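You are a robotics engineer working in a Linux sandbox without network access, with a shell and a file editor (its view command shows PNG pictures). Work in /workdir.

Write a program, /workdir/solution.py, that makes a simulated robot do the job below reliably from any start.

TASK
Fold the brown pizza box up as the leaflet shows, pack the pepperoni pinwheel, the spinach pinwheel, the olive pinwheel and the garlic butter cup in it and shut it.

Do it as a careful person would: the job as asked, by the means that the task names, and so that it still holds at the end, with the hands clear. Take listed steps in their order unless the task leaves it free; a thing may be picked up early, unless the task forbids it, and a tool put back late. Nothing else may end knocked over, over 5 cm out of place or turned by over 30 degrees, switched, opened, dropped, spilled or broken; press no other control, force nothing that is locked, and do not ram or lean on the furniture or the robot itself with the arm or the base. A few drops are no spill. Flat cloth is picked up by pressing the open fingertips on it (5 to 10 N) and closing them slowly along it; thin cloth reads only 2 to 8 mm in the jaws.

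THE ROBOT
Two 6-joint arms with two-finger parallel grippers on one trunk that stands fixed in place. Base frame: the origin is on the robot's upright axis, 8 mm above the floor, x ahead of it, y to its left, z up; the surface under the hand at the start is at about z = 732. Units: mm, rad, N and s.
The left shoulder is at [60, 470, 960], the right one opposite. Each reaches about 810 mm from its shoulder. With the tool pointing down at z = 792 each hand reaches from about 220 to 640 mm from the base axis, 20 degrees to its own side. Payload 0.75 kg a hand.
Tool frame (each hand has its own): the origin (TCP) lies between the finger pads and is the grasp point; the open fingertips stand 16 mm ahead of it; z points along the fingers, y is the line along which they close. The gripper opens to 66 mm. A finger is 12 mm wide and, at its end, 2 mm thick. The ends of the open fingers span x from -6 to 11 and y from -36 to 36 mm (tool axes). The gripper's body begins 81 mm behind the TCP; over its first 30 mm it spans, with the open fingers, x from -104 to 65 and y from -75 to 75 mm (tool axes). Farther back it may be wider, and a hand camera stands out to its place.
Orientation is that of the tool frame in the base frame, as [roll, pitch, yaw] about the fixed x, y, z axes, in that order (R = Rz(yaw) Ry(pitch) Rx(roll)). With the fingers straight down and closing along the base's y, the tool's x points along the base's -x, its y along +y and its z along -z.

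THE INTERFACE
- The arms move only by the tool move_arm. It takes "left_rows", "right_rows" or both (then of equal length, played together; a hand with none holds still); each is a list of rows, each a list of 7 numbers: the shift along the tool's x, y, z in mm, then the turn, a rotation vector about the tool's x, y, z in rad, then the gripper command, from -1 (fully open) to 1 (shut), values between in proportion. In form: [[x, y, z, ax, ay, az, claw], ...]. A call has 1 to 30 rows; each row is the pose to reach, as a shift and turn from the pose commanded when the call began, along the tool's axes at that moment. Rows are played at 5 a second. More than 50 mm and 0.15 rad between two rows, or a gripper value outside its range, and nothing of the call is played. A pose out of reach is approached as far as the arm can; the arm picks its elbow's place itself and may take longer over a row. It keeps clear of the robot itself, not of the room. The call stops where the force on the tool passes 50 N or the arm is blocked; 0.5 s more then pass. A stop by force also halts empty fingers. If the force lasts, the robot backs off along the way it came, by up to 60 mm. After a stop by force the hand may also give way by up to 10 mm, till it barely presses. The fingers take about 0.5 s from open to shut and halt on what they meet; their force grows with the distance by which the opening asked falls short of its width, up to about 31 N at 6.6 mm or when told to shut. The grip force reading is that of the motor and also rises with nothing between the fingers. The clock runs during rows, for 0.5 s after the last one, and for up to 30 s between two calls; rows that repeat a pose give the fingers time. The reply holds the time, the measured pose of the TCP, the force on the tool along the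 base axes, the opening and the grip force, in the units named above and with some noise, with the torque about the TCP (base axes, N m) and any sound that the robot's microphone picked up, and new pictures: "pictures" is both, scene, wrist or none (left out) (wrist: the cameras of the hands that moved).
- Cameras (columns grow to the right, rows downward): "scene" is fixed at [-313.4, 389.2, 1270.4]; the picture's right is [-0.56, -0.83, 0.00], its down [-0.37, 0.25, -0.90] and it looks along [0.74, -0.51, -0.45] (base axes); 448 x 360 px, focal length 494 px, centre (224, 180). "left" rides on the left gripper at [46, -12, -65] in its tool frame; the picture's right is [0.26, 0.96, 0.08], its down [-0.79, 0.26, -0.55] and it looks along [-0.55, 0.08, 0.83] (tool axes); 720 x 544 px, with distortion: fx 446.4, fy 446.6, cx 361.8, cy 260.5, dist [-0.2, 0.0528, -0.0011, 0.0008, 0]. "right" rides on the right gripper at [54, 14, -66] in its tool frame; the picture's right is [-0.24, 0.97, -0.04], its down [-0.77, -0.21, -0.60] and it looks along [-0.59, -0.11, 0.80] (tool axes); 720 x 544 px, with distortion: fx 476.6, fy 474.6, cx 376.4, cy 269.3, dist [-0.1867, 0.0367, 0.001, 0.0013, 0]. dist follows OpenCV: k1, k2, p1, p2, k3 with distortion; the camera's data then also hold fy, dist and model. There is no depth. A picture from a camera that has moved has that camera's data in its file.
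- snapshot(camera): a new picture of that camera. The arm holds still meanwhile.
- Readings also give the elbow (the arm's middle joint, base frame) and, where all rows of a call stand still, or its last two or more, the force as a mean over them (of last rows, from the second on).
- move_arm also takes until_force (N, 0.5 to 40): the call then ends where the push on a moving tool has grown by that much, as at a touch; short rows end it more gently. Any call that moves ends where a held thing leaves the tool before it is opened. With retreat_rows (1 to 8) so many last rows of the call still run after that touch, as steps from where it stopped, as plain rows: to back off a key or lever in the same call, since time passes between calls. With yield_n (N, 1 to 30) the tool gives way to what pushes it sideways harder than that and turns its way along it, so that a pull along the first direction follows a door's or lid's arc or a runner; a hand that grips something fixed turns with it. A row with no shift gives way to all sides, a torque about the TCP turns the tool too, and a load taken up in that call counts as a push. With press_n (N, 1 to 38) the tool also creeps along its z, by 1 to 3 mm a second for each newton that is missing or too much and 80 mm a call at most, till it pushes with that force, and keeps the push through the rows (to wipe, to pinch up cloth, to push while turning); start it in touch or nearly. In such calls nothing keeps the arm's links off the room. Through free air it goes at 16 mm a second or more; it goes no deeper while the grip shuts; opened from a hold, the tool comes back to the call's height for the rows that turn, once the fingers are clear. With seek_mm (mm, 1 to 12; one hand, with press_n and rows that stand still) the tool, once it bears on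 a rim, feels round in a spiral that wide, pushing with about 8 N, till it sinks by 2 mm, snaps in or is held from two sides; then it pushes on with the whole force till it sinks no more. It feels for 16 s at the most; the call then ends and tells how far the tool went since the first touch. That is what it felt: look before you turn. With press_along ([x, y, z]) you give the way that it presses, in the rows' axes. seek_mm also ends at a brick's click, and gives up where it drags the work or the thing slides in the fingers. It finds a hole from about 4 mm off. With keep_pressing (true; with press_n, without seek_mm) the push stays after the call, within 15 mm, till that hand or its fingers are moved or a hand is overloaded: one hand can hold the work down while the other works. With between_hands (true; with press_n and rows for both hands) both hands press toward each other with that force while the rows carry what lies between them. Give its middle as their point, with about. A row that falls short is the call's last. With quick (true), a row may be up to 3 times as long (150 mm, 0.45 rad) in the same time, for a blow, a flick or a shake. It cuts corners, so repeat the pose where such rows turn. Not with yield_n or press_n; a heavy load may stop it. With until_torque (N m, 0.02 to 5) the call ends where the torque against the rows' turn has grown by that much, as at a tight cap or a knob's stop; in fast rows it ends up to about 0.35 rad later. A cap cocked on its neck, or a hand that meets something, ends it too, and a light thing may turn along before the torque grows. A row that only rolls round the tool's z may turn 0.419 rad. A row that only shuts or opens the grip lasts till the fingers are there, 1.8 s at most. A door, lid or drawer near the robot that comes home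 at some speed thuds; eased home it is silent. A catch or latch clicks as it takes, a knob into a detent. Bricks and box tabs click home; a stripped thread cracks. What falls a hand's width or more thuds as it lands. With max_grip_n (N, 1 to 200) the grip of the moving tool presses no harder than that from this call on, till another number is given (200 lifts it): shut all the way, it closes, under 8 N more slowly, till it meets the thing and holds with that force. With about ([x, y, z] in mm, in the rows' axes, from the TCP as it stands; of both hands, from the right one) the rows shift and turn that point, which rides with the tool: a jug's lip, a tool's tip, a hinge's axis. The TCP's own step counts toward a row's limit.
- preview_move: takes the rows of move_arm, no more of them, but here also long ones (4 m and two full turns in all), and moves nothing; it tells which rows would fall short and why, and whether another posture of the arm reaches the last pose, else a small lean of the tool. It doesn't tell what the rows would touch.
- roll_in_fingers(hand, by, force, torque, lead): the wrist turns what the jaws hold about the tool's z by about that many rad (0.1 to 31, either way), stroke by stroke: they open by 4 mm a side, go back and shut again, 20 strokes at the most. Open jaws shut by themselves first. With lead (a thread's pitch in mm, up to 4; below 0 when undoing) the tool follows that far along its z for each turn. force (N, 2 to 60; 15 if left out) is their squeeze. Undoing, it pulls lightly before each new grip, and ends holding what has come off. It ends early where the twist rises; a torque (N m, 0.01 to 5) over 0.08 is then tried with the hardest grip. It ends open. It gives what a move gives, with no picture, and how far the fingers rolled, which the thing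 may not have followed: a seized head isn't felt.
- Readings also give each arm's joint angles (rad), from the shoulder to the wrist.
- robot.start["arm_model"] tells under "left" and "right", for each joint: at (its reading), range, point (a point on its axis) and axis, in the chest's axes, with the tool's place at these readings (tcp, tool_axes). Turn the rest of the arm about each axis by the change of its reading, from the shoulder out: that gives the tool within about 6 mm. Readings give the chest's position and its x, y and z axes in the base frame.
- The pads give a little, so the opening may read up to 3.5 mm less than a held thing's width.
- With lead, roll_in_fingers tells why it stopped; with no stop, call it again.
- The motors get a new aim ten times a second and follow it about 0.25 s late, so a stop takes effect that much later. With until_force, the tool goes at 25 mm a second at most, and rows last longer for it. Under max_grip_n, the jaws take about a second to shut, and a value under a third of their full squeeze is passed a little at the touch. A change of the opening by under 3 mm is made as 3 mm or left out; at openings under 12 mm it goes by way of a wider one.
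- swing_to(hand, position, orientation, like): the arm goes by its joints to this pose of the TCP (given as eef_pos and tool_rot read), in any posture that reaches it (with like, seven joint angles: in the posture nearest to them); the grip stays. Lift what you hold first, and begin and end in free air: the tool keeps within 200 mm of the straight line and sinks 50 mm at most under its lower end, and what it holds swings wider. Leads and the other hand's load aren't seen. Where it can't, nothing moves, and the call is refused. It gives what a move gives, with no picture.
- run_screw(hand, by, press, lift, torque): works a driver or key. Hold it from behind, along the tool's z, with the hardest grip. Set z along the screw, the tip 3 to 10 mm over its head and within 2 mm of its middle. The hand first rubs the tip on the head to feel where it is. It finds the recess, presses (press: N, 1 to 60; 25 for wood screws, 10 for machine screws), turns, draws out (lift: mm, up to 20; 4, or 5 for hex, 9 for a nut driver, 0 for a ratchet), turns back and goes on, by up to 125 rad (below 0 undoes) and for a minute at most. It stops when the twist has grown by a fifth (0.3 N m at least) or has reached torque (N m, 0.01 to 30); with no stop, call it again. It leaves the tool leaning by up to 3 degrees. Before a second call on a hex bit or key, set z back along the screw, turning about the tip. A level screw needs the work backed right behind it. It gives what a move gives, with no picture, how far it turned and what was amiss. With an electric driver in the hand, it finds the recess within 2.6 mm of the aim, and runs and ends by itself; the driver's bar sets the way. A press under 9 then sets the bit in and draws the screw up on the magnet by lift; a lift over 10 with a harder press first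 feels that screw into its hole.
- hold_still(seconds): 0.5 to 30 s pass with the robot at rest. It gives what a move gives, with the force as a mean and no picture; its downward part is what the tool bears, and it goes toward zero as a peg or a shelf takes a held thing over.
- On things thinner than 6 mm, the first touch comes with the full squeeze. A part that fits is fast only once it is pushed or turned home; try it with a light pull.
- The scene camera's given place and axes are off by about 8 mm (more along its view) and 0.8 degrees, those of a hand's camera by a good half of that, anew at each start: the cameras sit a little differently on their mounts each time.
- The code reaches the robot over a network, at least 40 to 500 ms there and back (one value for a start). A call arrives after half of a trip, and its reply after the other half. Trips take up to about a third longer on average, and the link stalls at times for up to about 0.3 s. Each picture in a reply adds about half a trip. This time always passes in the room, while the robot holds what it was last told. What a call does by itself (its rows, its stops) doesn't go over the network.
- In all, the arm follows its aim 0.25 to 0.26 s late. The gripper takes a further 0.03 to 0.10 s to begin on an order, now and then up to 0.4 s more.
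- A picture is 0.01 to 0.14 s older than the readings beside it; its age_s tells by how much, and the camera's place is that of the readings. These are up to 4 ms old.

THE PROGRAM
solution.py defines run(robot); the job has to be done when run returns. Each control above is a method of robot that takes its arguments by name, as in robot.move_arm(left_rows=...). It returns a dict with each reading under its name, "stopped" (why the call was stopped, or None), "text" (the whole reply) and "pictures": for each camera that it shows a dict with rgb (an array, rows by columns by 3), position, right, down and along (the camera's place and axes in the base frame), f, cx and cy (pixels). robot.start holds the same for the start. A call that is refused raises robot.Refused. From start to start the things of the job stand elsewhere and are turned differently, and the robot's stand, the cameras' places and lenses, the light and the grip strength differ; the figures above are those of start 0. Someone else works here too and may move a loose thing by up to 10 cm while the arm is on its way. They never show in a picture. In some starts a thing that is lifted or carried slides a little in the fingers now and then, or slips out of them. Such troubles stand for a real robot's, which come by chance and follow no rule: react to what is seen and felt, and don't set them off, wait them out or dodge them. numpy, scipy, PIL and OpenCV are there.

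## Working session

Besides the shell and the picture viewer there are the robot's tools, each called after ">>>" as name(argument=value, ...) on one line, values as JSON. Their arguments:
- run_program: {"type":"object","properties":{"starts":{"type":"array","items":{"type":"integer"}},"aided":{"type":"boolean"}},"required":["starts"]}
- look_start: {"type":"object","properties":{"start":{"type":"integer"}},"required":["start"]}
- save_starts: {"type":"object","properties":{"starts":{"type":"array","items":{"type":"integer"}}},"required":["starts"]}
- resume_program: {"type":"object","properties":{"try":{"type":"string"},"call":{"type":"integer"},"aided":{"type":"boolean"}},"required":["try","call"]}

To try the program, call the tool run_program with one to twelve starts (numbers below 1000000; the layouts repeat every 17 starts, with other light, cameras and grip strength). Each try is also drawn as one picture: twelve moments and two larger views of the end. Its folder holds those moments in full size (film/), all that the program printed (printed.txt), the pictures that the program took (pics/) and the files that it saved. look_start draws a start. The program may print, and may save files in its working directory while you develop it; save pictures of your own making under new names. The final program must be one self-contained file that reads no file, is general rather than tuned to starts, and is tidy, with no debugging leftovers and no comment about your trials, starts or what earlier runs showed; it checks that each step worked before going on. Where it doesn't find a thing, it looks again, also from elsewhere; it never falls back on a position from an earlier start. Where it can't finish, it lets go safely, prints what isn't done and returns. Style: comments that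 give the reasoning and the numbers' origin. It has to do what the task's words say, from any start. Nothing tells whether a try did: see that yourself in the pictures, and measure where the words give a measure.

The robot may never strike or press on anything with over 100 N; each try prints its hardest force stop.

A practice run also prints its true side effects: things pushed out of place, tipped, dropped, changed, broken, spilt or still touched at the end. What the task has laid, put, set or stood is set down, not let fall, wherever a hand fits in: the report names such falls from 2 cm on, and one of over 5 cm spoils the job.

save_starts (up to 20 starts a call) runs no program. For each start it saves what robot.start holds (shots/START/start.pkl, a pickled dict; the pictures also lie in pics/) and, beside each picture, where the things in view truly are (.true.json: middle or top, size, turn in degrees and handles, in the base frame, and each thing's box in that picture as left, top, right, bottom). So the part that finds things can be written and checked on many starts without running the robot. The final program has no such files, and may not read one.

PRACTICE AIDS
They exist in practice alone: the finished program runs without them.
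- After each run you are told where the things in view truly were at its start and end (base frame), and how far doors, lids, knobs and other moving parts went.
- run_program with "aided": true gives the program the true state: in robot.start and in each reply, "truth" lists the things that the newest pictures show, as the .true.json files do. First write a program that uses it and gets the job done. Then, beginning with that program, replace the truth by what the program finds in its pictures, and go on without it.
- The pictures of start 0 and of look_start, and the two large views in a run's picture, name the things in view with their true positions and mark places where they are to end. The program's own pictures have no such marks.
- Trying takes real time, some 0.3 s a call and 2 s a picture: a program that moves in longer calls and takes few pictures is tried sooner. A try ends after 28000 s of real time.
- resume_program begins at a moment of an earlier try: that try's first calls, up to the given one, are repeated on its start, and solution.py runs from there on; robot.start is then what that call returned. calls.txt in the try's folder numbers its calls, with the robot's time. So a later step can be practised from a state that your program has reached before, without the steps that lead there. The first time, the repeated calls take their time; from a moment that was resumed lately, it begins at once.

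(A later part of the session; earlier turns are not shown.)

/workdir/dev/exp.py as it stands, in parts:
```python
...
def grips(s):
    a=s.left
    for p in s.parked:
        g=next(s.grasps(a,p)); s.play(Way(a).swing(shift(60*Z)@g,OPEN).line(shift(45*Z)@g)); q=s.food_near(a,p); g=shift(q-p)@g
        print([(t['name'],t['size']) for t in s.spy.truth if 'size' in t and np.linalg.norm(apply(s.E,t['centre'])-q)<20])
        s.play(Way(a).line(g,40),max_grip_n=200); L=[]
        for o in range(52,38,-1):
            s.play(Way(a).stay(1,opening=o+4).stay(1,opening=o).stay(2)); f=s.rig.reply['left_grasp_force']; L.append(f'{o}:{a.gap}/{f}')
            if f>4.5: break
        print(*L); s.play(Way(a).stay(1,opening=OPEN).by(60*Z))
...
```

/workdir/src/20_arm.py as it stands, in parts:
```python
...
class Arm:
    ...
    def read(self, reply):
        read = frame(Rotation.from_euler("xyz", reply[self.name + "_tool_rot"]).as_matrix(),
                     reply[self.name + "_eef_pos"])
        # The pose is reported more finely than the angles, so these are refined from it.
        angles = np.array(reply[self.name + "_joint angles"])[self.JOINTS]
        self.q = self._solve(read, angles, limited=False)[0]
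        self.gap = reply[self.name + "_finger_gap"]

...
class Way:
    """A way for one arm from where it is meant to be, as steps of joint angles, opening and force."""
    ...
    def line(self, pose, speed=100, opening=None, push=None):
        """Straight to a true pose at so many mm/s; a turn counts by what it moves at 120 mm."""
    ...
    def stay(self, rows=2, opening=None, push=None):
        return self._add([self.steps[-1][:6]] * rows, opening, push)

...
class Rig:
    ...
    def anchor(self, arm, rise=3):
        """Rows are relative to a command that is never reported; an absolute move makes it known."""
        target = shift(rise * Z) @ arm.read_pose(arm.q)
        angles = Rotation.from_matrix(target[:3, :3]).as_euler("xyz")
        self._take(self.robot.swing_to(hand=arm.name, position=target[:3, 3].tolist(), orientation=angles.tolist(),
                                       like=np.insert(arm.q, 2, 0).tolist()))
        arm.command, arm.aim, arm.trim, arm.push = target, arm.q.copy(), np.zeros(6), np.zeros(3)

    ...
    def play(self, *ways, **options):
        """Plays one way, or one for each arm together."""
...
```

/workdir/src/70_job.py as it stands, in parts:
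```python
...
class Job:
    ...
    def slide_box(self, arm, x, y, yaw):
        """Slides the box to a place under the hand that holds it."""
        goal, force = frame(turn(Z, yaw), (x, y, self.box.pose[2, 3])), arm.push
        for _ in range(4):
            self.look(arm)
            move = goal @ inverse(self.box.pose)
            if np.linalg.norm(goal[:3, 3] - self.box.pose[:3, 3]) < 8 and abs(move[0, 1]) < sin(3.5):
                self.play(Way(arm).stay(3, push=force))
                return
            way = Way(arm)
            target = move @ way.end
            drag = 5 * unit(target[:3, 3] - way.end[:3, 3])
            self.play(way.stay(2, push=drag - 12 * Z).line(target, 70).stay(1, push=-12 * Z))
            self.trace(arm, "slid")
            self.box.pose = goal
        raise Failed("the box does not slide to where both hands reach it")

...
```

>>> resume_program(try="runs/019_start7", call=80, aided=true)

```text
start 7: the program ran to its end; ended at 285 s after 43 calls; force stops 0; side effects: pinwheel broken; picture: runs/020_start7/film.png
truly, at the start (base frame, mm): brown pizza box middle [450.0, -235.0, 743.0], turned 176.0 degrees; pepperoni pinwheel middle [432.0, 153.0, 752.0], turned 10.0 degrees; brown pizza box inside top [450.0, -237.0, 745.0], turned 176.0 degrees; spinach pinwheel middle [550.0, 144.0, 752.0], turned 178.0 degrees; olive pinwheel middle [624.0, 138.0, 752.0], turned 91.0 degrees; garlic butter cup middle [331.0, 94.0, 752.0], turned -84.0 degrees; brown pizza box right side middle [333.0, -227.0, 743.0], turned to 0.0 degrees (shut 90.0, open 0.0); brown pizza box back wall middle [441.0, -357.0, 743.0], turned to -0.0 degrees (shut 90.0, open 0.0); brown pizza box front wall middle [459.0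, -113.0, 743.0], turned to -0.0 degrees (shut 90.0, open 0.0); brown pizza box left side middle [567.0, -244.0, 743.0], turned to 0.0 degrees (shut 90.0, open 0.0); brown pizza box right back ear middle [325.0, -348.0, 743.0], turned to 0.0 degrees (shut 90.0, open 0.0); brown pizza box right front ear middle [342.0, -105.0, 743.0], turned to -0.0 degrees (shut 90.0, open 0.0); brown pizza box wall top middle [461.0, -85.0, 743.0], turned to -0.0 degrees (shut 90.0, open 0.0); brown pizza box left back ear middle [558.0, -365.0, 743.0], turned to 0.0 degrees (shut 90.0, open 0.0); brown pizza box inner wall middle [463.0, -56.0, 743.0], turned to 0.0 degrees (shut 90.0, open 0.0); brown pizza box left front ear middle [576.0, -122.0, 743.0], turned to -0.0 degrees (shut 90.0, open 0.0)
truly, at the end (base frame, mm): brown pizza box middle [387.0, 113.0, 744.0], turned -178.0 degrees; pepperoni pinwheel middle [573.0, 386.0, 752.0], turned 41.0 degrees; brown pizza box inside top [387.0, 112.0, 745.0], turned -178.0 degrees; spinach pinwheel middle [494.0, 388.0, 752.0], turned -159.0 degrees; olive pinwheel middle [414.0, 385.0, 752.0], turned 110.0 degrees; garlic butter cup middle [341.0, 388.0, 752.0], turned -47.0 degrees; brown pizza box left front ear middle [500.0, 240.0, 744.0], turned to 0.0 degrees (shut 90.0, open 0.0); brown pizza box inner wall middle [380.0, 293.0, 744.0], turned to -0.0 degrees (shut 90.0, open 0.0); brown pizza box lid flap middle [401.0, -238.0, 744.0], turned to 0.0 degrees (shut 90.0, open 0.0); brown pizza box wall top middle [382.0, 264.0, 744.0], turned to -0.0 degrees (shut 90.0, open 0.0); brown pizza box front wall middle [383.0, 236.0, 744.0], turned to 0.0 degrees (shut 90.0, open 0.0); brown pizza box right lid wing middle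 [290.0, -133.0, 744.0], turned to 0.0 degrees (shut 90.0, open 0.0); brown pizza box left side middle [504.0, 118.0, 744.0], turned to 0.1 degrees (shut 90.0, open 0.0); brown pizza box lid middle [396.0, -126.0, 743.0], turned to 0.0 degrees (shut 90.0, open 0.0); brown pizza box left lid wing middle [504.0, -125.0, 744.0], turned to 0.0 degrees (shut 90.0, open 0.0); brown pizza box right front ear middle [266.0, 231.0, 744.0], turned to 0.0 degrees (shut 90.0, open 0.0)
truly, parts that move: brown pizza box right side turns from 90 (shut) to 0 (open) degrees: 0 at the start, 0 to 0.1 on the way, 0.1 at the end; brown pizza box back wall turns from 90 (shut) to 0 (open) degrees: -0 at the start, -0 to -0 on the way, -0 at the end; brown pizza box front wall turns from 90 (shut) to 0 (open) degrees: -0 at the start, -0 to -0 on the way, 0 at the end; brown pizza box left side turns from 90 (shut) to 0 (open) degrees: 0 at the start, 0 to 0.1 on the way, 0.1 at the end; brown pizza box right back ear turns from 90 (shut) to 0 (open) degrees: 0 at the start, 0 to 0.1 on the way, 0 at the end; brown pizza box right front ear turns from 90 (shut) to 0 (open) degrees: -0 at the start, -0 to -0 on the way, 0 at the end; brown pizza box wall top turns from 90 (shut) to 0 (open) degrees: -0 at the start, -0 to -0 on the way, -0 at the end; brown pizza box left back ear turns from 90 (shut) to 0 (open) degrees: 0 at the start, 0 to 0.1 on the way, 0.1 at the end
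```

```bash
cd /workdir && ./pr . 230 | grep -v -E 'cal med|placed'
```

```text
== runs/020_start7
STEP traction call 82
0 4 40 box [2.9 -19.2 0. ] tip [3.3 -37.5 -0.3] z 2.4 [-4.9, 7.3, 5.6]
0 12 40 box [-0. 23. 0.] tip [-3. 34.1 0.1] z 2.2 [4.8, -8.8, 6.5]
15 4 40 box [3.5 -22.5 0. ] tip [4. -37.2 -0. ] z 3.5 [-5.0, 7.2, 7.4]
15 12 40 box [-1.2 23.4 0. ] tip [-4.1 34.4 0.5] z 3.2 [4.7, -7.9, 5.5]
32 4 40 box [1.9 -25.1 0. ] tip [1.4 -36.1 0.1] z 5.2 [-5.2, 7.7, 10.1]
32 12 40 box [-1.5 25.9 0. ] tip [-4.9 36. 0.4] z 4.9 [3.3, -7.3, 4.9]
32 4 15 box [2.1 -27.9 0. ] tip [0.7 -37.1 -0.2] z 5.4 [-3.3, 6.8, 7.2]
32 12 15 box [-1.5 30.7 0.1] tip [-4. 36.3 0.6] z 4.7 [1.4, -5.2, 5.1]
STEP grips call 121
Traceback (most recent call last):
 File "solution.py", line 944, in run
 print('STEP',st,'call',j.spy.n+BASE); getattr(j,st)()
 ~~~~~~~~~~~~~^^
 File "solution.py", line 963, in grips
 print([(t['name'],t['size']) for t in s.spy.truth if 'size' in t and np.linalg.norm(apply(s.E,t['centre'])-q)<20])
 ~^^^^^^^^^^
KeyError: 'centre'
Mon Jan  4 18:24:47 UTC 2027
```

```bash
cd /workdir; sed -i "s/if 'size' in t and/if 'size' in t and 'centre' in t and/" dev/exp.py && sed -i 's/.line(target, 70).stay(1, push=-12 \* Z)/.line(target, 30).stay(1, push=-12 * Z)/' src/70_job.py && ./mk grips,raise_sides,fold_ears,raise_front,roll_over 019_start7 prep
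```

```text
resume runs/019_start7 80
```

>>> resume_program(try="runs/019_start7", call=80, aided=true)

```text
start 7: the program ran to its end; ended at 219 s after 12 calls; force stops 0; side effects: pinwheel broken; side order is still touched; pinwheel is still touched; picture: runs/021_start7/film.png
truly, at the start (base frame, mm): brown pizza box middle [450.0, -235.0, 743.0], turned 176.0 degrees; pepperoni pinwheel middle [432.0, 153.0, 752.0], turned 10.0 degrees; brown pizza box inside top [450.0, -237.0, 745.0], turned 176.0 degrees; spinach pinwheel middle [550.0, 144.0, 752.0], turned 178.0 degrees; olive pinwheel middle [624.0, 138.0, 752.0], turned 91.0 degrees; garlic butter cup middle [331.0, 94.0, 752.0], turned -84.0 degrees; brown pizza box right side middle [333.0, -227.0, 743.0], turned to 0.0 degrees (shut 90.0, open 0.0); brown pizza box back wall middle [441.0, -357.0, 743.0], turned to -0.0 degrees (shut 90.0, open 0.0); brown pizza box front wall middle [459.0, -113.0, 743.0], turned to -0.0 degrees (shut 90.0, open 0.0); brown pizza box left side middle [567.0, -244.0, 743.0], turned to 0.0 degrees (shut 90.0, open 0.0); brown pizza box right back ear middle [325.0, -348.0, 743.0], turned to 0.0 degrees (shut 90.0, open 0.0); brown pizza box right front ear middle [342.0, -105.0, 743.0], turned to -0.0 degrees (shut 90.0, open 0.0); brown pizza box wall top middle [461.0, -85.0, 743.0], turned to -0.0 degrees (shut 90.0, open 0.0); brown pizza box left back ear middle [558.0, -365.0, 743.0], turned to 0.0 degrees (shut 90.0, open 0.0); brown pizza box inner wall middle [463.0, -56.0, 743.0], turned to 0.0 degrees (shut 90.0, open 0.0); brown pizza box left front ear middle [576.0, -122.0, 743.0], turned to -0.0 degrees (shut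 90.0, open 0.0)
truly, at the end (base frame, mm): brown pizza box middle [381.0, 106.0, 743.0], turned -179.0 degrees; pepperoni pinwheel middle [571.0, 389.0, 752.0], turned 37.0 degrees; brown pizza box inside top [381.0, 104.0, 745.0], turned -179.0 degrees; spinach pinwheel middle [494.0, 388.0, 752.0], turned -159.0 degrees; olive pinwheel middle [414.0, 385.0, 752.0], turned 110.0 degrees; garlic butter cup middle [341.0, 388.0, 752.0], turned -47.0 degrees; brown pizza box right side middle [263.0, 103.0, 744.0], turned to 0.1 degrees (shut 90.0, open 0.0); brown pizza box back wall middle [384.0, -16.0, 743.0], turned to 0.0 degrees (shut 90.0, open 0.0); brown pizza box front wall middle [378.0, 228.0, 744.0], turned to 0.0 degrees (shut 90.0, open 0.0); brown pizza box left side middle [498.0, 109.0, 744.0], turned to 0.1 degrees (shut 90.0, open 0.0); brown pizza box wall top middle [377.0, 257.0, 744.0], turned to -0.0 degrees (shut 90.0, open 0.0); brown pizza box right back ear middle [267.0, -18.0, 744.0], turned to 0.0 degrees (shut 90.0, open 0.0); brown pizza box right front ear middle [261.0, 226.0, 744.0], turned to 0.0 degrees (shut 90.0, open 0.0); brown pizza box left front ear middle [494.0, 232.0, 744.0], turned to 0.0 degrees (shut 90.0, open 0.0); brown pizza box inner wall middle [376.0, 286.0, 744.0], turned to -0.0 degrees (shut 90.0, open 0.0); brown pizza box left back ear middle [501.0, -13.0, 744.0], turned to 0.1 degrees (shut 90.0, open 0.0)
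truly, parts that move: brown pizza box right side turns from 90 (shut) to 0 (open) degrees: 0 at the start, 0 to 0.1 on the way, 0.1 at the end; brown pizza box back wall turns from 90 (shut) to 0 (open) degrees: -0 at the start, -0 to -0 on the way, 0 at the end; brown pizza box front wall turns from 90 (shut) to 0 (open) degrees: -0 at the start, -0 to -0 on the way, 0 at the end; brown pizza box left side turns from 90 (shut) to 0 (open) degrees: 0 at the start, 0 to 0.1 on the way, 0.1 at the end; brown pizza box right back ear turns from 90 (shut) to 0 (open) degrees: 0 at the start, 0 to 0 on the way, 0 at the end; brown pizza box right front ear turns from 90 (shut) to 0 (open) degrees: -0 at the start, -0 to -0 on the way, 0 at the end; brown pizza box wall top turns from 90 (shut) to 0 (open) degrees: -0 at the start, -0 to -0 on the way, -0 at the end; brown pizza box left back ear turns from 90 (shut) to 0 (open) degrees: 0 at the start, 0 to 0.1 on the way, 0.1 at the end
```

```bash
cd /workdir && ./pr . 230 | grep -v -E 'cal med|placed'
```

```text
== runs/021_start7
STEP grips call 82
[('pepperoni pinwheel', [52.0, 52.0, 20.0])]
 # 12 ['stopped in row 4 (left hand): the held thing left the tool; the commanded pose is now the measured one']
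1,opening=o).stay(2)); f=s.rig.reply['left_grasp_force']; L.append(f'{o}:{a.gap}/{f}')
 ~~~~~~^^^^^^^^^^^^^^^^^^^^^^^^^^^^^^^^^^^^^^^^^^^^^^^^^^^^^^
 File "solution.py", line 298, in play
 raise Failed(self.reply["text"])
<run_path>.Failed: clock: 218.8
left joints allow a turn about the tool's z of: [0.349, -5.76]
stopped in row 4 (left hand): the held thing left the tool; the commanded pose is now the measured one
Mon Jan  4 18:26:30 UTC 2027
```

```bash
cd /workdir && python3 - <<'E'
s=open('dev/exp.py').read()
s=s.replace("""            s.play(Way(a).stay(1,opening=o+4).stay(1,opening=o).stay(2)); f""","""            try: s.play(Way(a).stay(1,opening=66)); s.play(Way(a).stay(1,opening=o).stay(2))
            except Failed: L.append('STOP'); s.rig.anchor(a,0); s.play(Way(a).line(g,40))
            f""")
open('dev/exp.py','w').write(s)
E
./mk grips,raise_sides,fold_ears,raise_front,roll_over 019_start7 prep
```

```text
resume runs/019_start7 80
```

>>> resume_program(try="runs/019_start7", call=80, aided=true)

```text
start 7: the program ran to its end; ended at 460 s after 161 calls; force stops 0; side effects: pinwheel broken; side order hangs over the edge; picture: runs/022_start7/film.png
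truly, at the start (base frame, mm): brown pizza box middle [450.0, -235.0, 743.0], turned 176.0 degrees; pepperoni pinwheel middle [432.0, 153.0, 752.0], turned 10.0 degrees; brown pizza box inside top [450.0, -237.0, 745.0], turned 176.0 degrees; spinach pinwheel middle [550.0, 144.0, 752.0], turned 178.0 degrees; olive pinwheel middle [624.0, 138.0, 752.0], turned 91.0 degrees; garlic butter cup middle [331.0, 94.0, 752.0], turned -84.0 degrees; brown pizza box right side middle [333.0, -227.0, 743.0], turned to 0.0 degrees (shut 90.0, open 0.0); brown pizza box back wall middle [441.0, -357.0, 743.0], turned to -0.0 degrees (shut 90.0, open 0.0); brown pizza box front wall middle [459.0, -113.0, 743.0], turned to -0.0 degrees (shut 90.0, open 0.0); brown pizza box left side middle [567.0, -244.0, 743.0], turned to 0.0 degrees (shut 90.0, open 0.0); brown pizza box right back ear middle [325.0, -348.0, 743.0], turned to 0.0 degrees (shut 90.0, open 0.0); brown pizza box right front ear middle [342.0, -105.0, 743.0], turned to -0.0 degrees (shut 90.0, open 0.0); brown pizza box wall top middle [461.0, -85.0, 743.0], turned to -0.0 degrees (shut 90.0, open 0.0); brown pizza box left back ear middle [558.0, -365.0, 743.0], turned to 0.0 degrees (shut 90.0, open 0.0); brown pizza box inner wall middle [463.0, -56.0, 743.0], turned to 0.0 degrees (shut 90.0, open 0.0); brown pizza box left front ear middle [576.0, -122.0, 743.0], turned to -0.0 degrees (shut 90.0, open 0.0)
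truly, at the end (base frame, mm): brown pizza box middle [303.0, 71.0, 744.0], turned -172.0 degrees; pepperoni pinwheel middle [572.0, 388.0, 752.0], turned 31.0 degrees; brown pizza box inside top [303.0, 69.0, 745.0], turned -172.0 degrees; spinach pinwheel middle [491.0, 391.0, 752.0], turned -152.0 degrees; olive pinwheel middle [414.0, 388.0, 752.0], turned 116.0 degrees; garlic butter cup middle [341.0, 391.0, 752.0], turned -48.0 degrees; brown pizza box left side middle [419.0, 88.0, 744.0], turned to -0.0 degrees (shut 90.0, open 0.0); brown pizza box left front ear middle [401.0, 209.0, 744.0], turned to 0.1 degrees (shut 90.0, open 0.0); brown pizza box front wall middle [285.0, 192.0, 744.0], turned to -0.0 degrees (shut 90.0, open 0.0); brown pizza box wall top middle [281.0, 221.0, 744.0], turned to 0.0 degrees (shut 90.0, open 0.0); brown pizza box left back ear middle [436.0, -32.0, 744.0], turned to 0.0 degrees (shut 90.0, open 0.0); brown pizza box back wall middle [321.0, -50.0, 744.0], turned to -0.0 degrees (shut 90.0, open 0.0); brown pizza box inner wall middle [277.0, 249.0, 743.0], turned to -0.0 degrees (shut 90.0, open 0.0); brown pizza box right side middle [187.0, 54.0, 744.0], turned to 0.1 degrees (shut 90.0, open 0.0); brown pizza box right front ear middle [169.0, 175.0, 744.0], turned to 0.0 degrees (shut 90.0, open 0.0); brown pizza box right back ear middle [205.0, -67.0, 744.0], turned to 0.0 degrees (shut 90.0, open 0.0)
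truly, parts that move: brown pizza box right side turns from 90 (shut) to 0 (open) degrees: 0 at the start, 0 to 0.1 on the way, 0.1 at the end; brown pizza box back wall turns from 90 (shut) to 0 (open) degrees: -0 at the start, -0 to -0 on the way, -0 at the end; brown pizza box front wall turns from 90 (shut) to 0 (open) degrees: -0 at the start, -0 to -0 on the way, -0 at the end; brown pizza box left side turns from 90 (shut) to 0 (open) degrees: 0 at the start, -0.1 to 0.1 on the way, -0 at the end; brown pizza box right back ear turns from 90 (shut) to 0 (open) degrees: 0 at the start, 0 to 0 on the way, 0 at the end; brown pizza box right front ear turns from 90 (shut) to 0 (open) degrees: -0 at the start, -0 to -0 on the way, 0 at the end; brown pizza box wall top turns from 90 (shut) to 0 (open) degrees: -0 at the start, -0 to -0 on the way, 0 at the end; brown pizza box left back ear turns from 90 (shut) to 0 (open) degrees: 0 at the start, 0 to 0.1 on the way, 0 at the end
```

```bash
cd /workdir && ./pr . 230 | grep -v -E 'cal med|placed'
```

```text
== runs/022_start7
STEP grips call 82
[('pepperoni pinwheel', [52.0, 52.0, 20.0])]
 # 18 ['stopped in row 3 (left hand): the held thing left the tool; the commanded pose is now the measured one']
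52:51.8/0.1 51:50.8/0.0 50:49.8/0.1 49:48.8/0.7 48:47.9/0.2 STOP 47:47.2/0.7 46:46.2/1.1 45:45.5/1.3 44:44.9/3.1 43:43.9/4.8
[('spinach pinwheel', [52.0, 52.0, 20.0])]
52:52.1/0.0 51:51.2/0.1 50:50.2/0.0 49:48.8/0.1 48:47.9/0.1 47:46.9/0.0 46:46.2/0.7 45:45.2/0.5 44:44.2/0.9 43:43.6/1.6 42:42.2/4.0 41:42.2/4.0 40:41.6/5.0
[('olive pinwheel', [52.0, 52.0, 20.0])]
 # 72 ['stopped in row 3 (left hand): the held thing left the tool; the commanded pose is now the measured one']
 # 76 ['stopped in row 3 (left hand): the held thing left the tool; the commanded pose is now the measured one']
52:51.5/0.0 51:50.5/0.1 50:50.5/0.1 49:48.8/0.5 STOP 48:47.9/1.2 STOP 47:47.2/0.6 46:46.5/1.1 45:45.5/1.6 44:44.9/2.4 43:43.9/3.7 42:43.2/4.7
[('garlic butter cup', [49.0, 49.0, 20.0])]
52:52.1/0.0 51:51.2/0.0 50:50.2/0.1 49:48.8/0.1 48:47.9/0.0 47:46.9/0.0 46:45.9/0.0 45:44.9/0.0 44:44.6/1.8 43:44.2/5.5
STEP raise_sides call 194
[118 366s] L | 381 106 744 yaw 1 
[124 384s] L | 381 106 744 yaw 1 
[127 394s] prised [45.5 -3. -1.9] [38.4 0.1] | 363 98 744 yaw 3 
[130 396s] L | 363 98 744 yaw 3 
[136 411s] prised [33.7 -12.8 -1.9] [48. 0.1] [51.1 10.6] [56.9 21. ] [61.9 29.1] | 344 89 744 yaw 4 
[139 413s] L | 344 89 744 yaw 4 
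[146 430s] prised [36. -8.3 -1.9] [48.4 0.3] [48.1 0.5] [50.5 10.9] [55.8 20.9] [58.4 24.8] | 327 80 744 yaw 5 
[149 432s] L | 327 80 744 yaw 5 
[153 444s] prised [48.8 0.8 -2.2] [46.3 0.1] [44.8 0.1] | 319 78 744 yaw 7 
[156 446s] L | 319 78 744 yaw 7 
[160 458s] prised [39. -4.3 -2. ] [45.6 -0.1] [44.9 0.2] | 303 71 744 yaw 8 
Traceback (most recent call last):
 File "solution.py", line 944, in run
 print('STEP',st,'call',j.spy.n+BASE); getattr(j,st)()
 ~~~~~~~~~~~~~^^
 File "solution.py", line 734, in raise_sides
 self.raise_panel(self.left, name, SIDE_EDGE - SIDE, (45, 82), -Y, 140)
 ~~~~~~~~~~~~~~~~^^^^^^^^^^^^^^^^^^^^^^^^^^^^^^^^^^^^^^^^^^^^^^^^^^^^^^
 File "solution.py", line 723, in raise_panel
 self.lift_edge(arm, name, length, alongs[0], camera_side)
 ~~~~~~~~~~~~~~^^^^^^^^^^^^^^^^^^^^^^^^^^^^^^^^^^^^^^^^^^^
 File "solution.py", line 720, in lift_edge
 raise Failed(f"the {name} does not come off the table")
<run_path>.Failed: the far side does not come off the table
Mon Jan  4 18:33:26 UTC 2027
```

```bash
cd /workdir
./mk raise_sides,fold_ears,raise_front,roll_over 019_start7 prep
```

```text
resume runs/019_start7 80
```

>>> resume_program(try="runs/019_start7", call=80, aided=true)

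```text
start 7: the program ran to its end; ended at 298 s after 47 calls; force stops 0; side effects: pinwheel broken; side order is still touched; picture: runs/023_start7/film.png
truly, at the start (base frame, mm): brown pizza box middle [450.0, -235.0, 743.0], turned 176.0 degrees; pepperoni pinwheel middle [432.0, 153.0, 752.0], turned 10.0 degrees; brown pizza box inside top [450.0, -237.0, 745.0], turned 176.0 degrees; spinach pinwheel middle [550.0, 144.0, 752.0], turned 178.0 degrees; olive pinwheel middle [624.0, 138.0, 752.0], turned 91.0 degrees; garlic butter cup middle [331.0, 94.0, 752.0], turned -84.0 degrees; brown pizza box right side middle [333.0, -227.0, 743.0], turned to 0.0 degrees (shut 90.0, open 0.0); brown pizza box back wall middle [441.0, -357.0, 743.0], turned to -0.0 degrees (shut 90.0, open 0.0); brown pizza box front wall middle [459.0, -113.0, 743.0], turned to -0.0 degrees (shut 90.0, open 0.0); brown pizza box left side middle [567.0, -244.0, 743.0], turned to 0.0 degrees (shut 90.0, open 0.0); brown pizza box right back ear middle [325.0, -348.0, 743.0], turned to 0.0 degrees (shut 90.0, open 0.0); brown pizza box right front ear middle [342.0, -105.0, 743.0], turned to -0.0 degrees (shut 90.0, open 0.0); brown pizza box wall top middle [461.0, -85.0, 743.0], turned to -0.0 degrees (shut 90.0, open 0.0); brown pizza box left back ear middle [558.0, -365.0, 743.0], turned to 0.0 degrees (shut 90.0, open 0.0); brown pizza box inner wall middle [463.0, -56.0, 743.0], turned to 0.0 degrees (shut 90.0, open 0.0); brown pizza box left front ear middle [576.0, -122.0, 743.0], turned to -0.0 degrees (shut 90.0, open 0.0)
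truly, at the end (base frame, mm): brown pizza box middle [371.0, 106.0, 743.0], turned -177.0 degrees; pepperoni pinwheel middle [573.0, 386.0, 752.0], turned 41.0 degrees; brown pizza box inside top [371.0, 104.0, 745.0], turned -177.0 degrees; spinach pinwheel middle [494.0, 388.0, 752.0], turned -159.0 degrees; olive pinwheel middle [414.0, 385.0, 752.0], turned 110.0 degrees; garlic butter cup middle [341.0, 388.0, 752.0], turned -47.0 degrees; brown pizza box left side middle [488.0, 111.0, 743.0], turned to -0.0 degrees (shut 90.0, open 0.0); brown pizza box left front ear middle [482.0, 234.0, 744.0], turned to 0.0 degrees (shut 90.0, open 0.0); brown pizza box right side middle [254.0, 100.0, 744.0], turned to 0.1 degrees (shut 90.0, open 0.0); brown pizza box back wall middle [377.0, -16.0, 744.0], turned to 0.0 degrees (shut 90.0, open 0.0); brown pizza box front wall middle [365.0, 228.0, 744.0], turned to 0.1 degrees (shut 90.0, open 0.0); brown pizza box right back ear middle [260.0, -21.0, 744.0], turned to 0.0 degrees (shut 90.0, open 0.0); brown pizza box wall top middle [364.0, 257.0, 744.0], turned to -0.0 degrees (shut 90.0, open 0.0); brown pizza box right front ear middle [248.0, 223.0, 744.0], turned to 0.0 degrees (shut 90.0, open 0.0); brown pizza box left back ear middle [493.0, -10.0, 744.0], turned to 0.1 degrees (shut 90.0, open 0.0); brown pizza box inner wall middle [363.0, 285.0, 744.0], turned to -0.0 degrees (shut 90.0, open 0.0)
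truly, parts that move: brown pizza box right side turns from 90 (shut) to 0 (open) degrees: 0 at the start, 0 to 0.1 on the way, 0.1 at the end; brown pizza box back wall turns from 90 (shut) to 0 (open) degrees: -0 at the start, -0 to -0 on the way, 0 at the end; brown pizza box front wall turns from 90 (shut) to 0 (open) degrees: -0 at the start, -0 to 0.1 on the way, 0.1 at the end; brown pizza box left side turns from 90 (shut) to 0 (open) degrees: 0 at the start, 0 to 9.1 on the way, -0 at the end; brown pizza box right back ear turns from 90 (shut) to 0 (open) degrees: 0 at the start, 0 to 0 on the way, 0 at the end; brown pizza box right front ear turns from 90 (shut) to 0 (open) degrees: -0 at the start, -0 to -0 on the way, 0 at the end; brown pizza box wall top turns from 90 (shut) to 0 (open) degrees: -0 at the start, -0 to -0 on the way, -0 at the end; brown pizza box left back ear turns from 90 (shut) to 0 (open) degrees: 0 at the start, 0 to 0.1 on the way, 0.1 at the end
```

```bash
cd /workdir && ./pr . 230 | grep -v -E 'cal med|placed'
```

```text
== runs/023_start7
STEP raise_sides call 82
[7 209s] L | 381 106 743 yaw 1 
[13 227s] L | 381 106 743 yaw 1 
[17 239s] prised [50.9 1.2 -1.3] [50.4 1.5] [38. 11.4] | 380 106 743 yaw 2 
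[20 241s] L | 380 106 743 yaw 2 
[24 253s] prised [50.6 1.5 -1.3] [49.2 1.1] [36.1 10.7] | 379 106 743 yaw 2 fS=1
[27 255s] L | 379 106 743 yaw 2 fS=1
[32 268s] prised [50.9 1.5 -1.6] [48. 2.3] [48.1 7.4] [42.1 24.5] | 376 106 743 yaw 2 
[35 270s] L | 376 106 743 yaw 2 
[39 282s] prised [50.6 1. -1.7] [46.8 1.3] [29.4 8.4] | 373 106 743 yaw 2 
[42 284s] L | 373 106 743 yaw 2 
[46 296s] prised [51.1 0.8 -1.7] [48.5 1.5] [37.1 10.7] | 371 106 743 yaw 3 
Traceback (most recent call last):
 File "solution.py", line 944, in run
 print('STEP',st,'call',j.spy.n+BASE); getattr(j,st)()
 ~~~~~~~~~~~~~^^
 File "solution.py", line 734, in raise_sides
 self.raise_panel(self.left, name, SIDE_EDGE - SIDE, (45, 82), -Y, 140)
 ~~~~~~~~~~~~~~~~^^^^^^^^^^^^^^^^^^^^^^^^^^^^^^^^^^^^^^^^^^^^^^^^^^^^^^
 File "solution.py", line 723, in raise_panel
 self.lift_edge(arm, name, length, alongs[0], camera_side)
 ~~~~~~~~~~~~~~^^^^^^^^^^^^^^^^^^^^^^^^^^^^^^^^^^^^^^^^^^^
 File "solution.py", line 720, in lift_edge
 raise Failed(f"the {name} does not come off the table")
<run_path>.Failed: the far side does not come off the table
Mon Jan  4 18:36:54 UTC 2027
```

```bash
cd /workdir && ls -la . src dev runs
```

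```text
.:
total 116
drwxr-xr-x  9 agent agent  4096 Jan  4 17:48 .
drwxr-xr-x 22 root  root   4096 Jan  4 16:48 ..
drwxr-xr-x  2 agent agent  4096 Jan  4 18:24 dev
-rwxr-xr-x  1 agent agent   651 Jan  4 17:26 mk
-rwxr-xr-x  1 agent agent  3475 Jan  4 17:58 mock
drwxr-xr-x  2 agent agent  4096 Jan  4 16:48 pics
-rwxr-xr-x  1 agent agent   278 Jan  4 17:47 pr
drwxr-xr-x 33 agent agent  4096 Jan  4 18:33 runs
-rwxr-xr-x  1 agent agent   679 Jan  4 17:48 sheet
drwxr-xr-x 19 agent agent  4096 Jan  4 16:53 shots
-rw-r--r--  1 agent agent 52103 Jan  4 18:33 solution.py
drwxr-xr-x  2 agent agent  4096 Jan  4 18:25 src
drwxr-xr-x  3 agent agent  4096 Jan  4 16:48 start0
-rw-r--r--  1 agent agent   765 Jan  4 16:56 tab.py
drwxr-xr-x  2 agent agent  4096 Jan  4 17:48 v

dev:
total 100
drwxr-xr-x 2 agent agent 4096 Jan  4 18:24 .
drwxr-xr-x 9 agent agent 4096 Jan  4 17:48 ..
-rw-r--r-- 1 agent agent  613 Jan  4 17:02 a1.py
-rw-r--r-- 1 agent agent 1312 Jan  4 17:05 a2.py
-rw-r--r-- 1 agent agent 1445 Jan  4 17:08 a3.py
-rw-r--r-- 1 agent agent 1210 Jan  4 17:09 a4.py
-rw-r--r-- 1 agent agent 1687 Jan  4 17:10 a5.py
-rw-r--r-- 1 agent agent  957 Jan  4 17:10 a6.py
-rw-r--r-- 1 agent agent 2636 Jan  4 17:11 a7.py
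-rw-r--r-- 1 agent agent 1963 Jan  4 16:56 base0.py
-rw-r--r-- 1 agent agent 4033 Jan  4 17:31 cal_tmp.py
-rw-r--r-- 1 agent agent  715 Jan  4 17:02 cam0.py
-rw-r--r-- 1 agent agent 2825 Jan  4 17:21 dbg.py
-rw-r--r-- 1 agent agent 3277 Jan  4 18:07 dev.py
-rw-r--r-- 1 agent agent  545 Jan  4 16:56 e1.py
-rw-r--r-- 1 agent agent 1650 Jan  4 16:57 e2.py
-rw-r--r-- 1 agent agent 1866 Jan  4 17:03 e3.py
-rw-r--r-- 1 agent agent 1804 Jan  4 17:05 e4.py
-rw-r--r-- 1 agent agent 2051 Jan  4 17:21 e5.py
-rw-r--r-- 1 agent agent 1372 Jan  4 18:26 exp.py
-rw-r--r-- 1 agent agent 3727 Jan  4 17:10 fit0.py
-rw-r--r-- 1 agent agent 1502 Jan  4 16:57 kin.py
-rw-r--r-- 1 agent agent 1205 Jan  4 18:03 mosaic.py
-rw-r--r-- 1 agent agent  591 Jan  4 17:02 r1.py
-rw-r--r-- 1 agent agent  295 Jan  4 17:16 s5.py

runs:
total 132
drwxr-xr-x 33 agent agent 4096 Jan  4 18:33 .
drwxr-xr-x  9 agent agent 4096 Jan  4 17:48 ..
drwxr-xr-x  3 agent agent 4096 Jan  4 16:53 002_start1
drwxr-xr-x  4 agent agent 4096 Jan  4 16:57 003_start0
drwxr-xr-x  4 agent agent 4096 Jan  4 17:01 004_start10
drwxr-xr-x  4 agent agent 4096 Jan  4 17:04 005_start10
drwxr-xr-x  4 agent agent 4096 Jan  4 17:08 006_start10
drwxr-xr-x  4 agent agent 4096 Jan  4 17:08 006_start4
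drwxr-xr-x  4 agent agent 4096 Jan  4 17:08 006_start7
drwxr-xr-x  4 agent agent 4096 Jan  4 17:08 006_start8
drwxr-xr-x  4 agent agent 4096 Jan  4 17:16 007_start5
drwxr-xr-x  4 agent agent 4096 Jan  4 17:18 008_start5
drwxr-xr-x  4 agent agent 4096 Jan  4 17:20 009_start5
drwxr-xr-x  4 agent agent 4096 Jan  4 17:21 010_start5
drwxr-xr-x  4 agent agent 4096 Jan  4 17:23 011_start5
drwxr-xr-x  4 agent agent 4096 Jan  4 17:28 012_start12
drwxr-xr-x  4 agent agent 4096 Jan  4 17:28 012_start16
drwxr-xr-x  4 agent agent 4096 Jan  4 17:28 012_start7
drwxr-xr-x  4 agent agent 4096 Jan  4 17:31 013_start16
drwxr-xr-x  4 agent agent 4096 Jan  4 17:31 013_start7
drwxr-xr-x  4 agent agent 4096 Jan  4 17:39 014_start16
drwxr-xr-x  4 agent agent 4096 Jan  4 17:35 014_start7
drwxr-xr-x  4 agent agent 4096 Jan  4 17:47 015_start16
drwxr-xr-x  4 agent agent 4096 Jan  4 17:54 016_start16
drwxr-xr-x  4 agent agent 4096 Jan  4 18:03 017_start16
drwxr-xr-x  4 agent agent 4096 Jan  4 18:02 017_start7
drwxr-xr-x  4 agent agent 4096 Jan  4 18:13 018_start16
drwxr-xr-x  4 agent agent 4096 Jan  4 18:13 018_start7
drwxr-xr-x  4 agent agent 4096 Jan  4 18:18 019_start7
drwxr-xr-x  4 agent agent 4096 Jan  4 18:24 020_start7
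drwxr-xr-x  4 agent agent 4096 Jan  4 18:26 021_start7
drwxr-xr-x  4 agent agent 4096 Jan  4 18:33 022_start7
drwxr-xr-x  4 agent agent 4096 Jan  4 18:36 023_start7

src:
total 52
drwxr-xr-x 2 agent agent  4096 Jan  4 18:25 .
drwxr-xr-x 9 agent agent  4096 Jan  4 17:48 ..
-rw-r--r-- 1 agent agent  1780 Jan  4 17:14 10_geom.py
-rw-r--r-- 1 agent agent 11460 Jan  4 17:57 20_arm.py
-rw-r--r-- 1 agent agent  5877 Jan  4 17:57 30_cam.py
-rw-r--r-- 1 agent agent  3620 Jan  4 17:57 40_box.py
-rw-r--r-- 1 agent agent 14409 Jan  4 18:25 70_job.py
```

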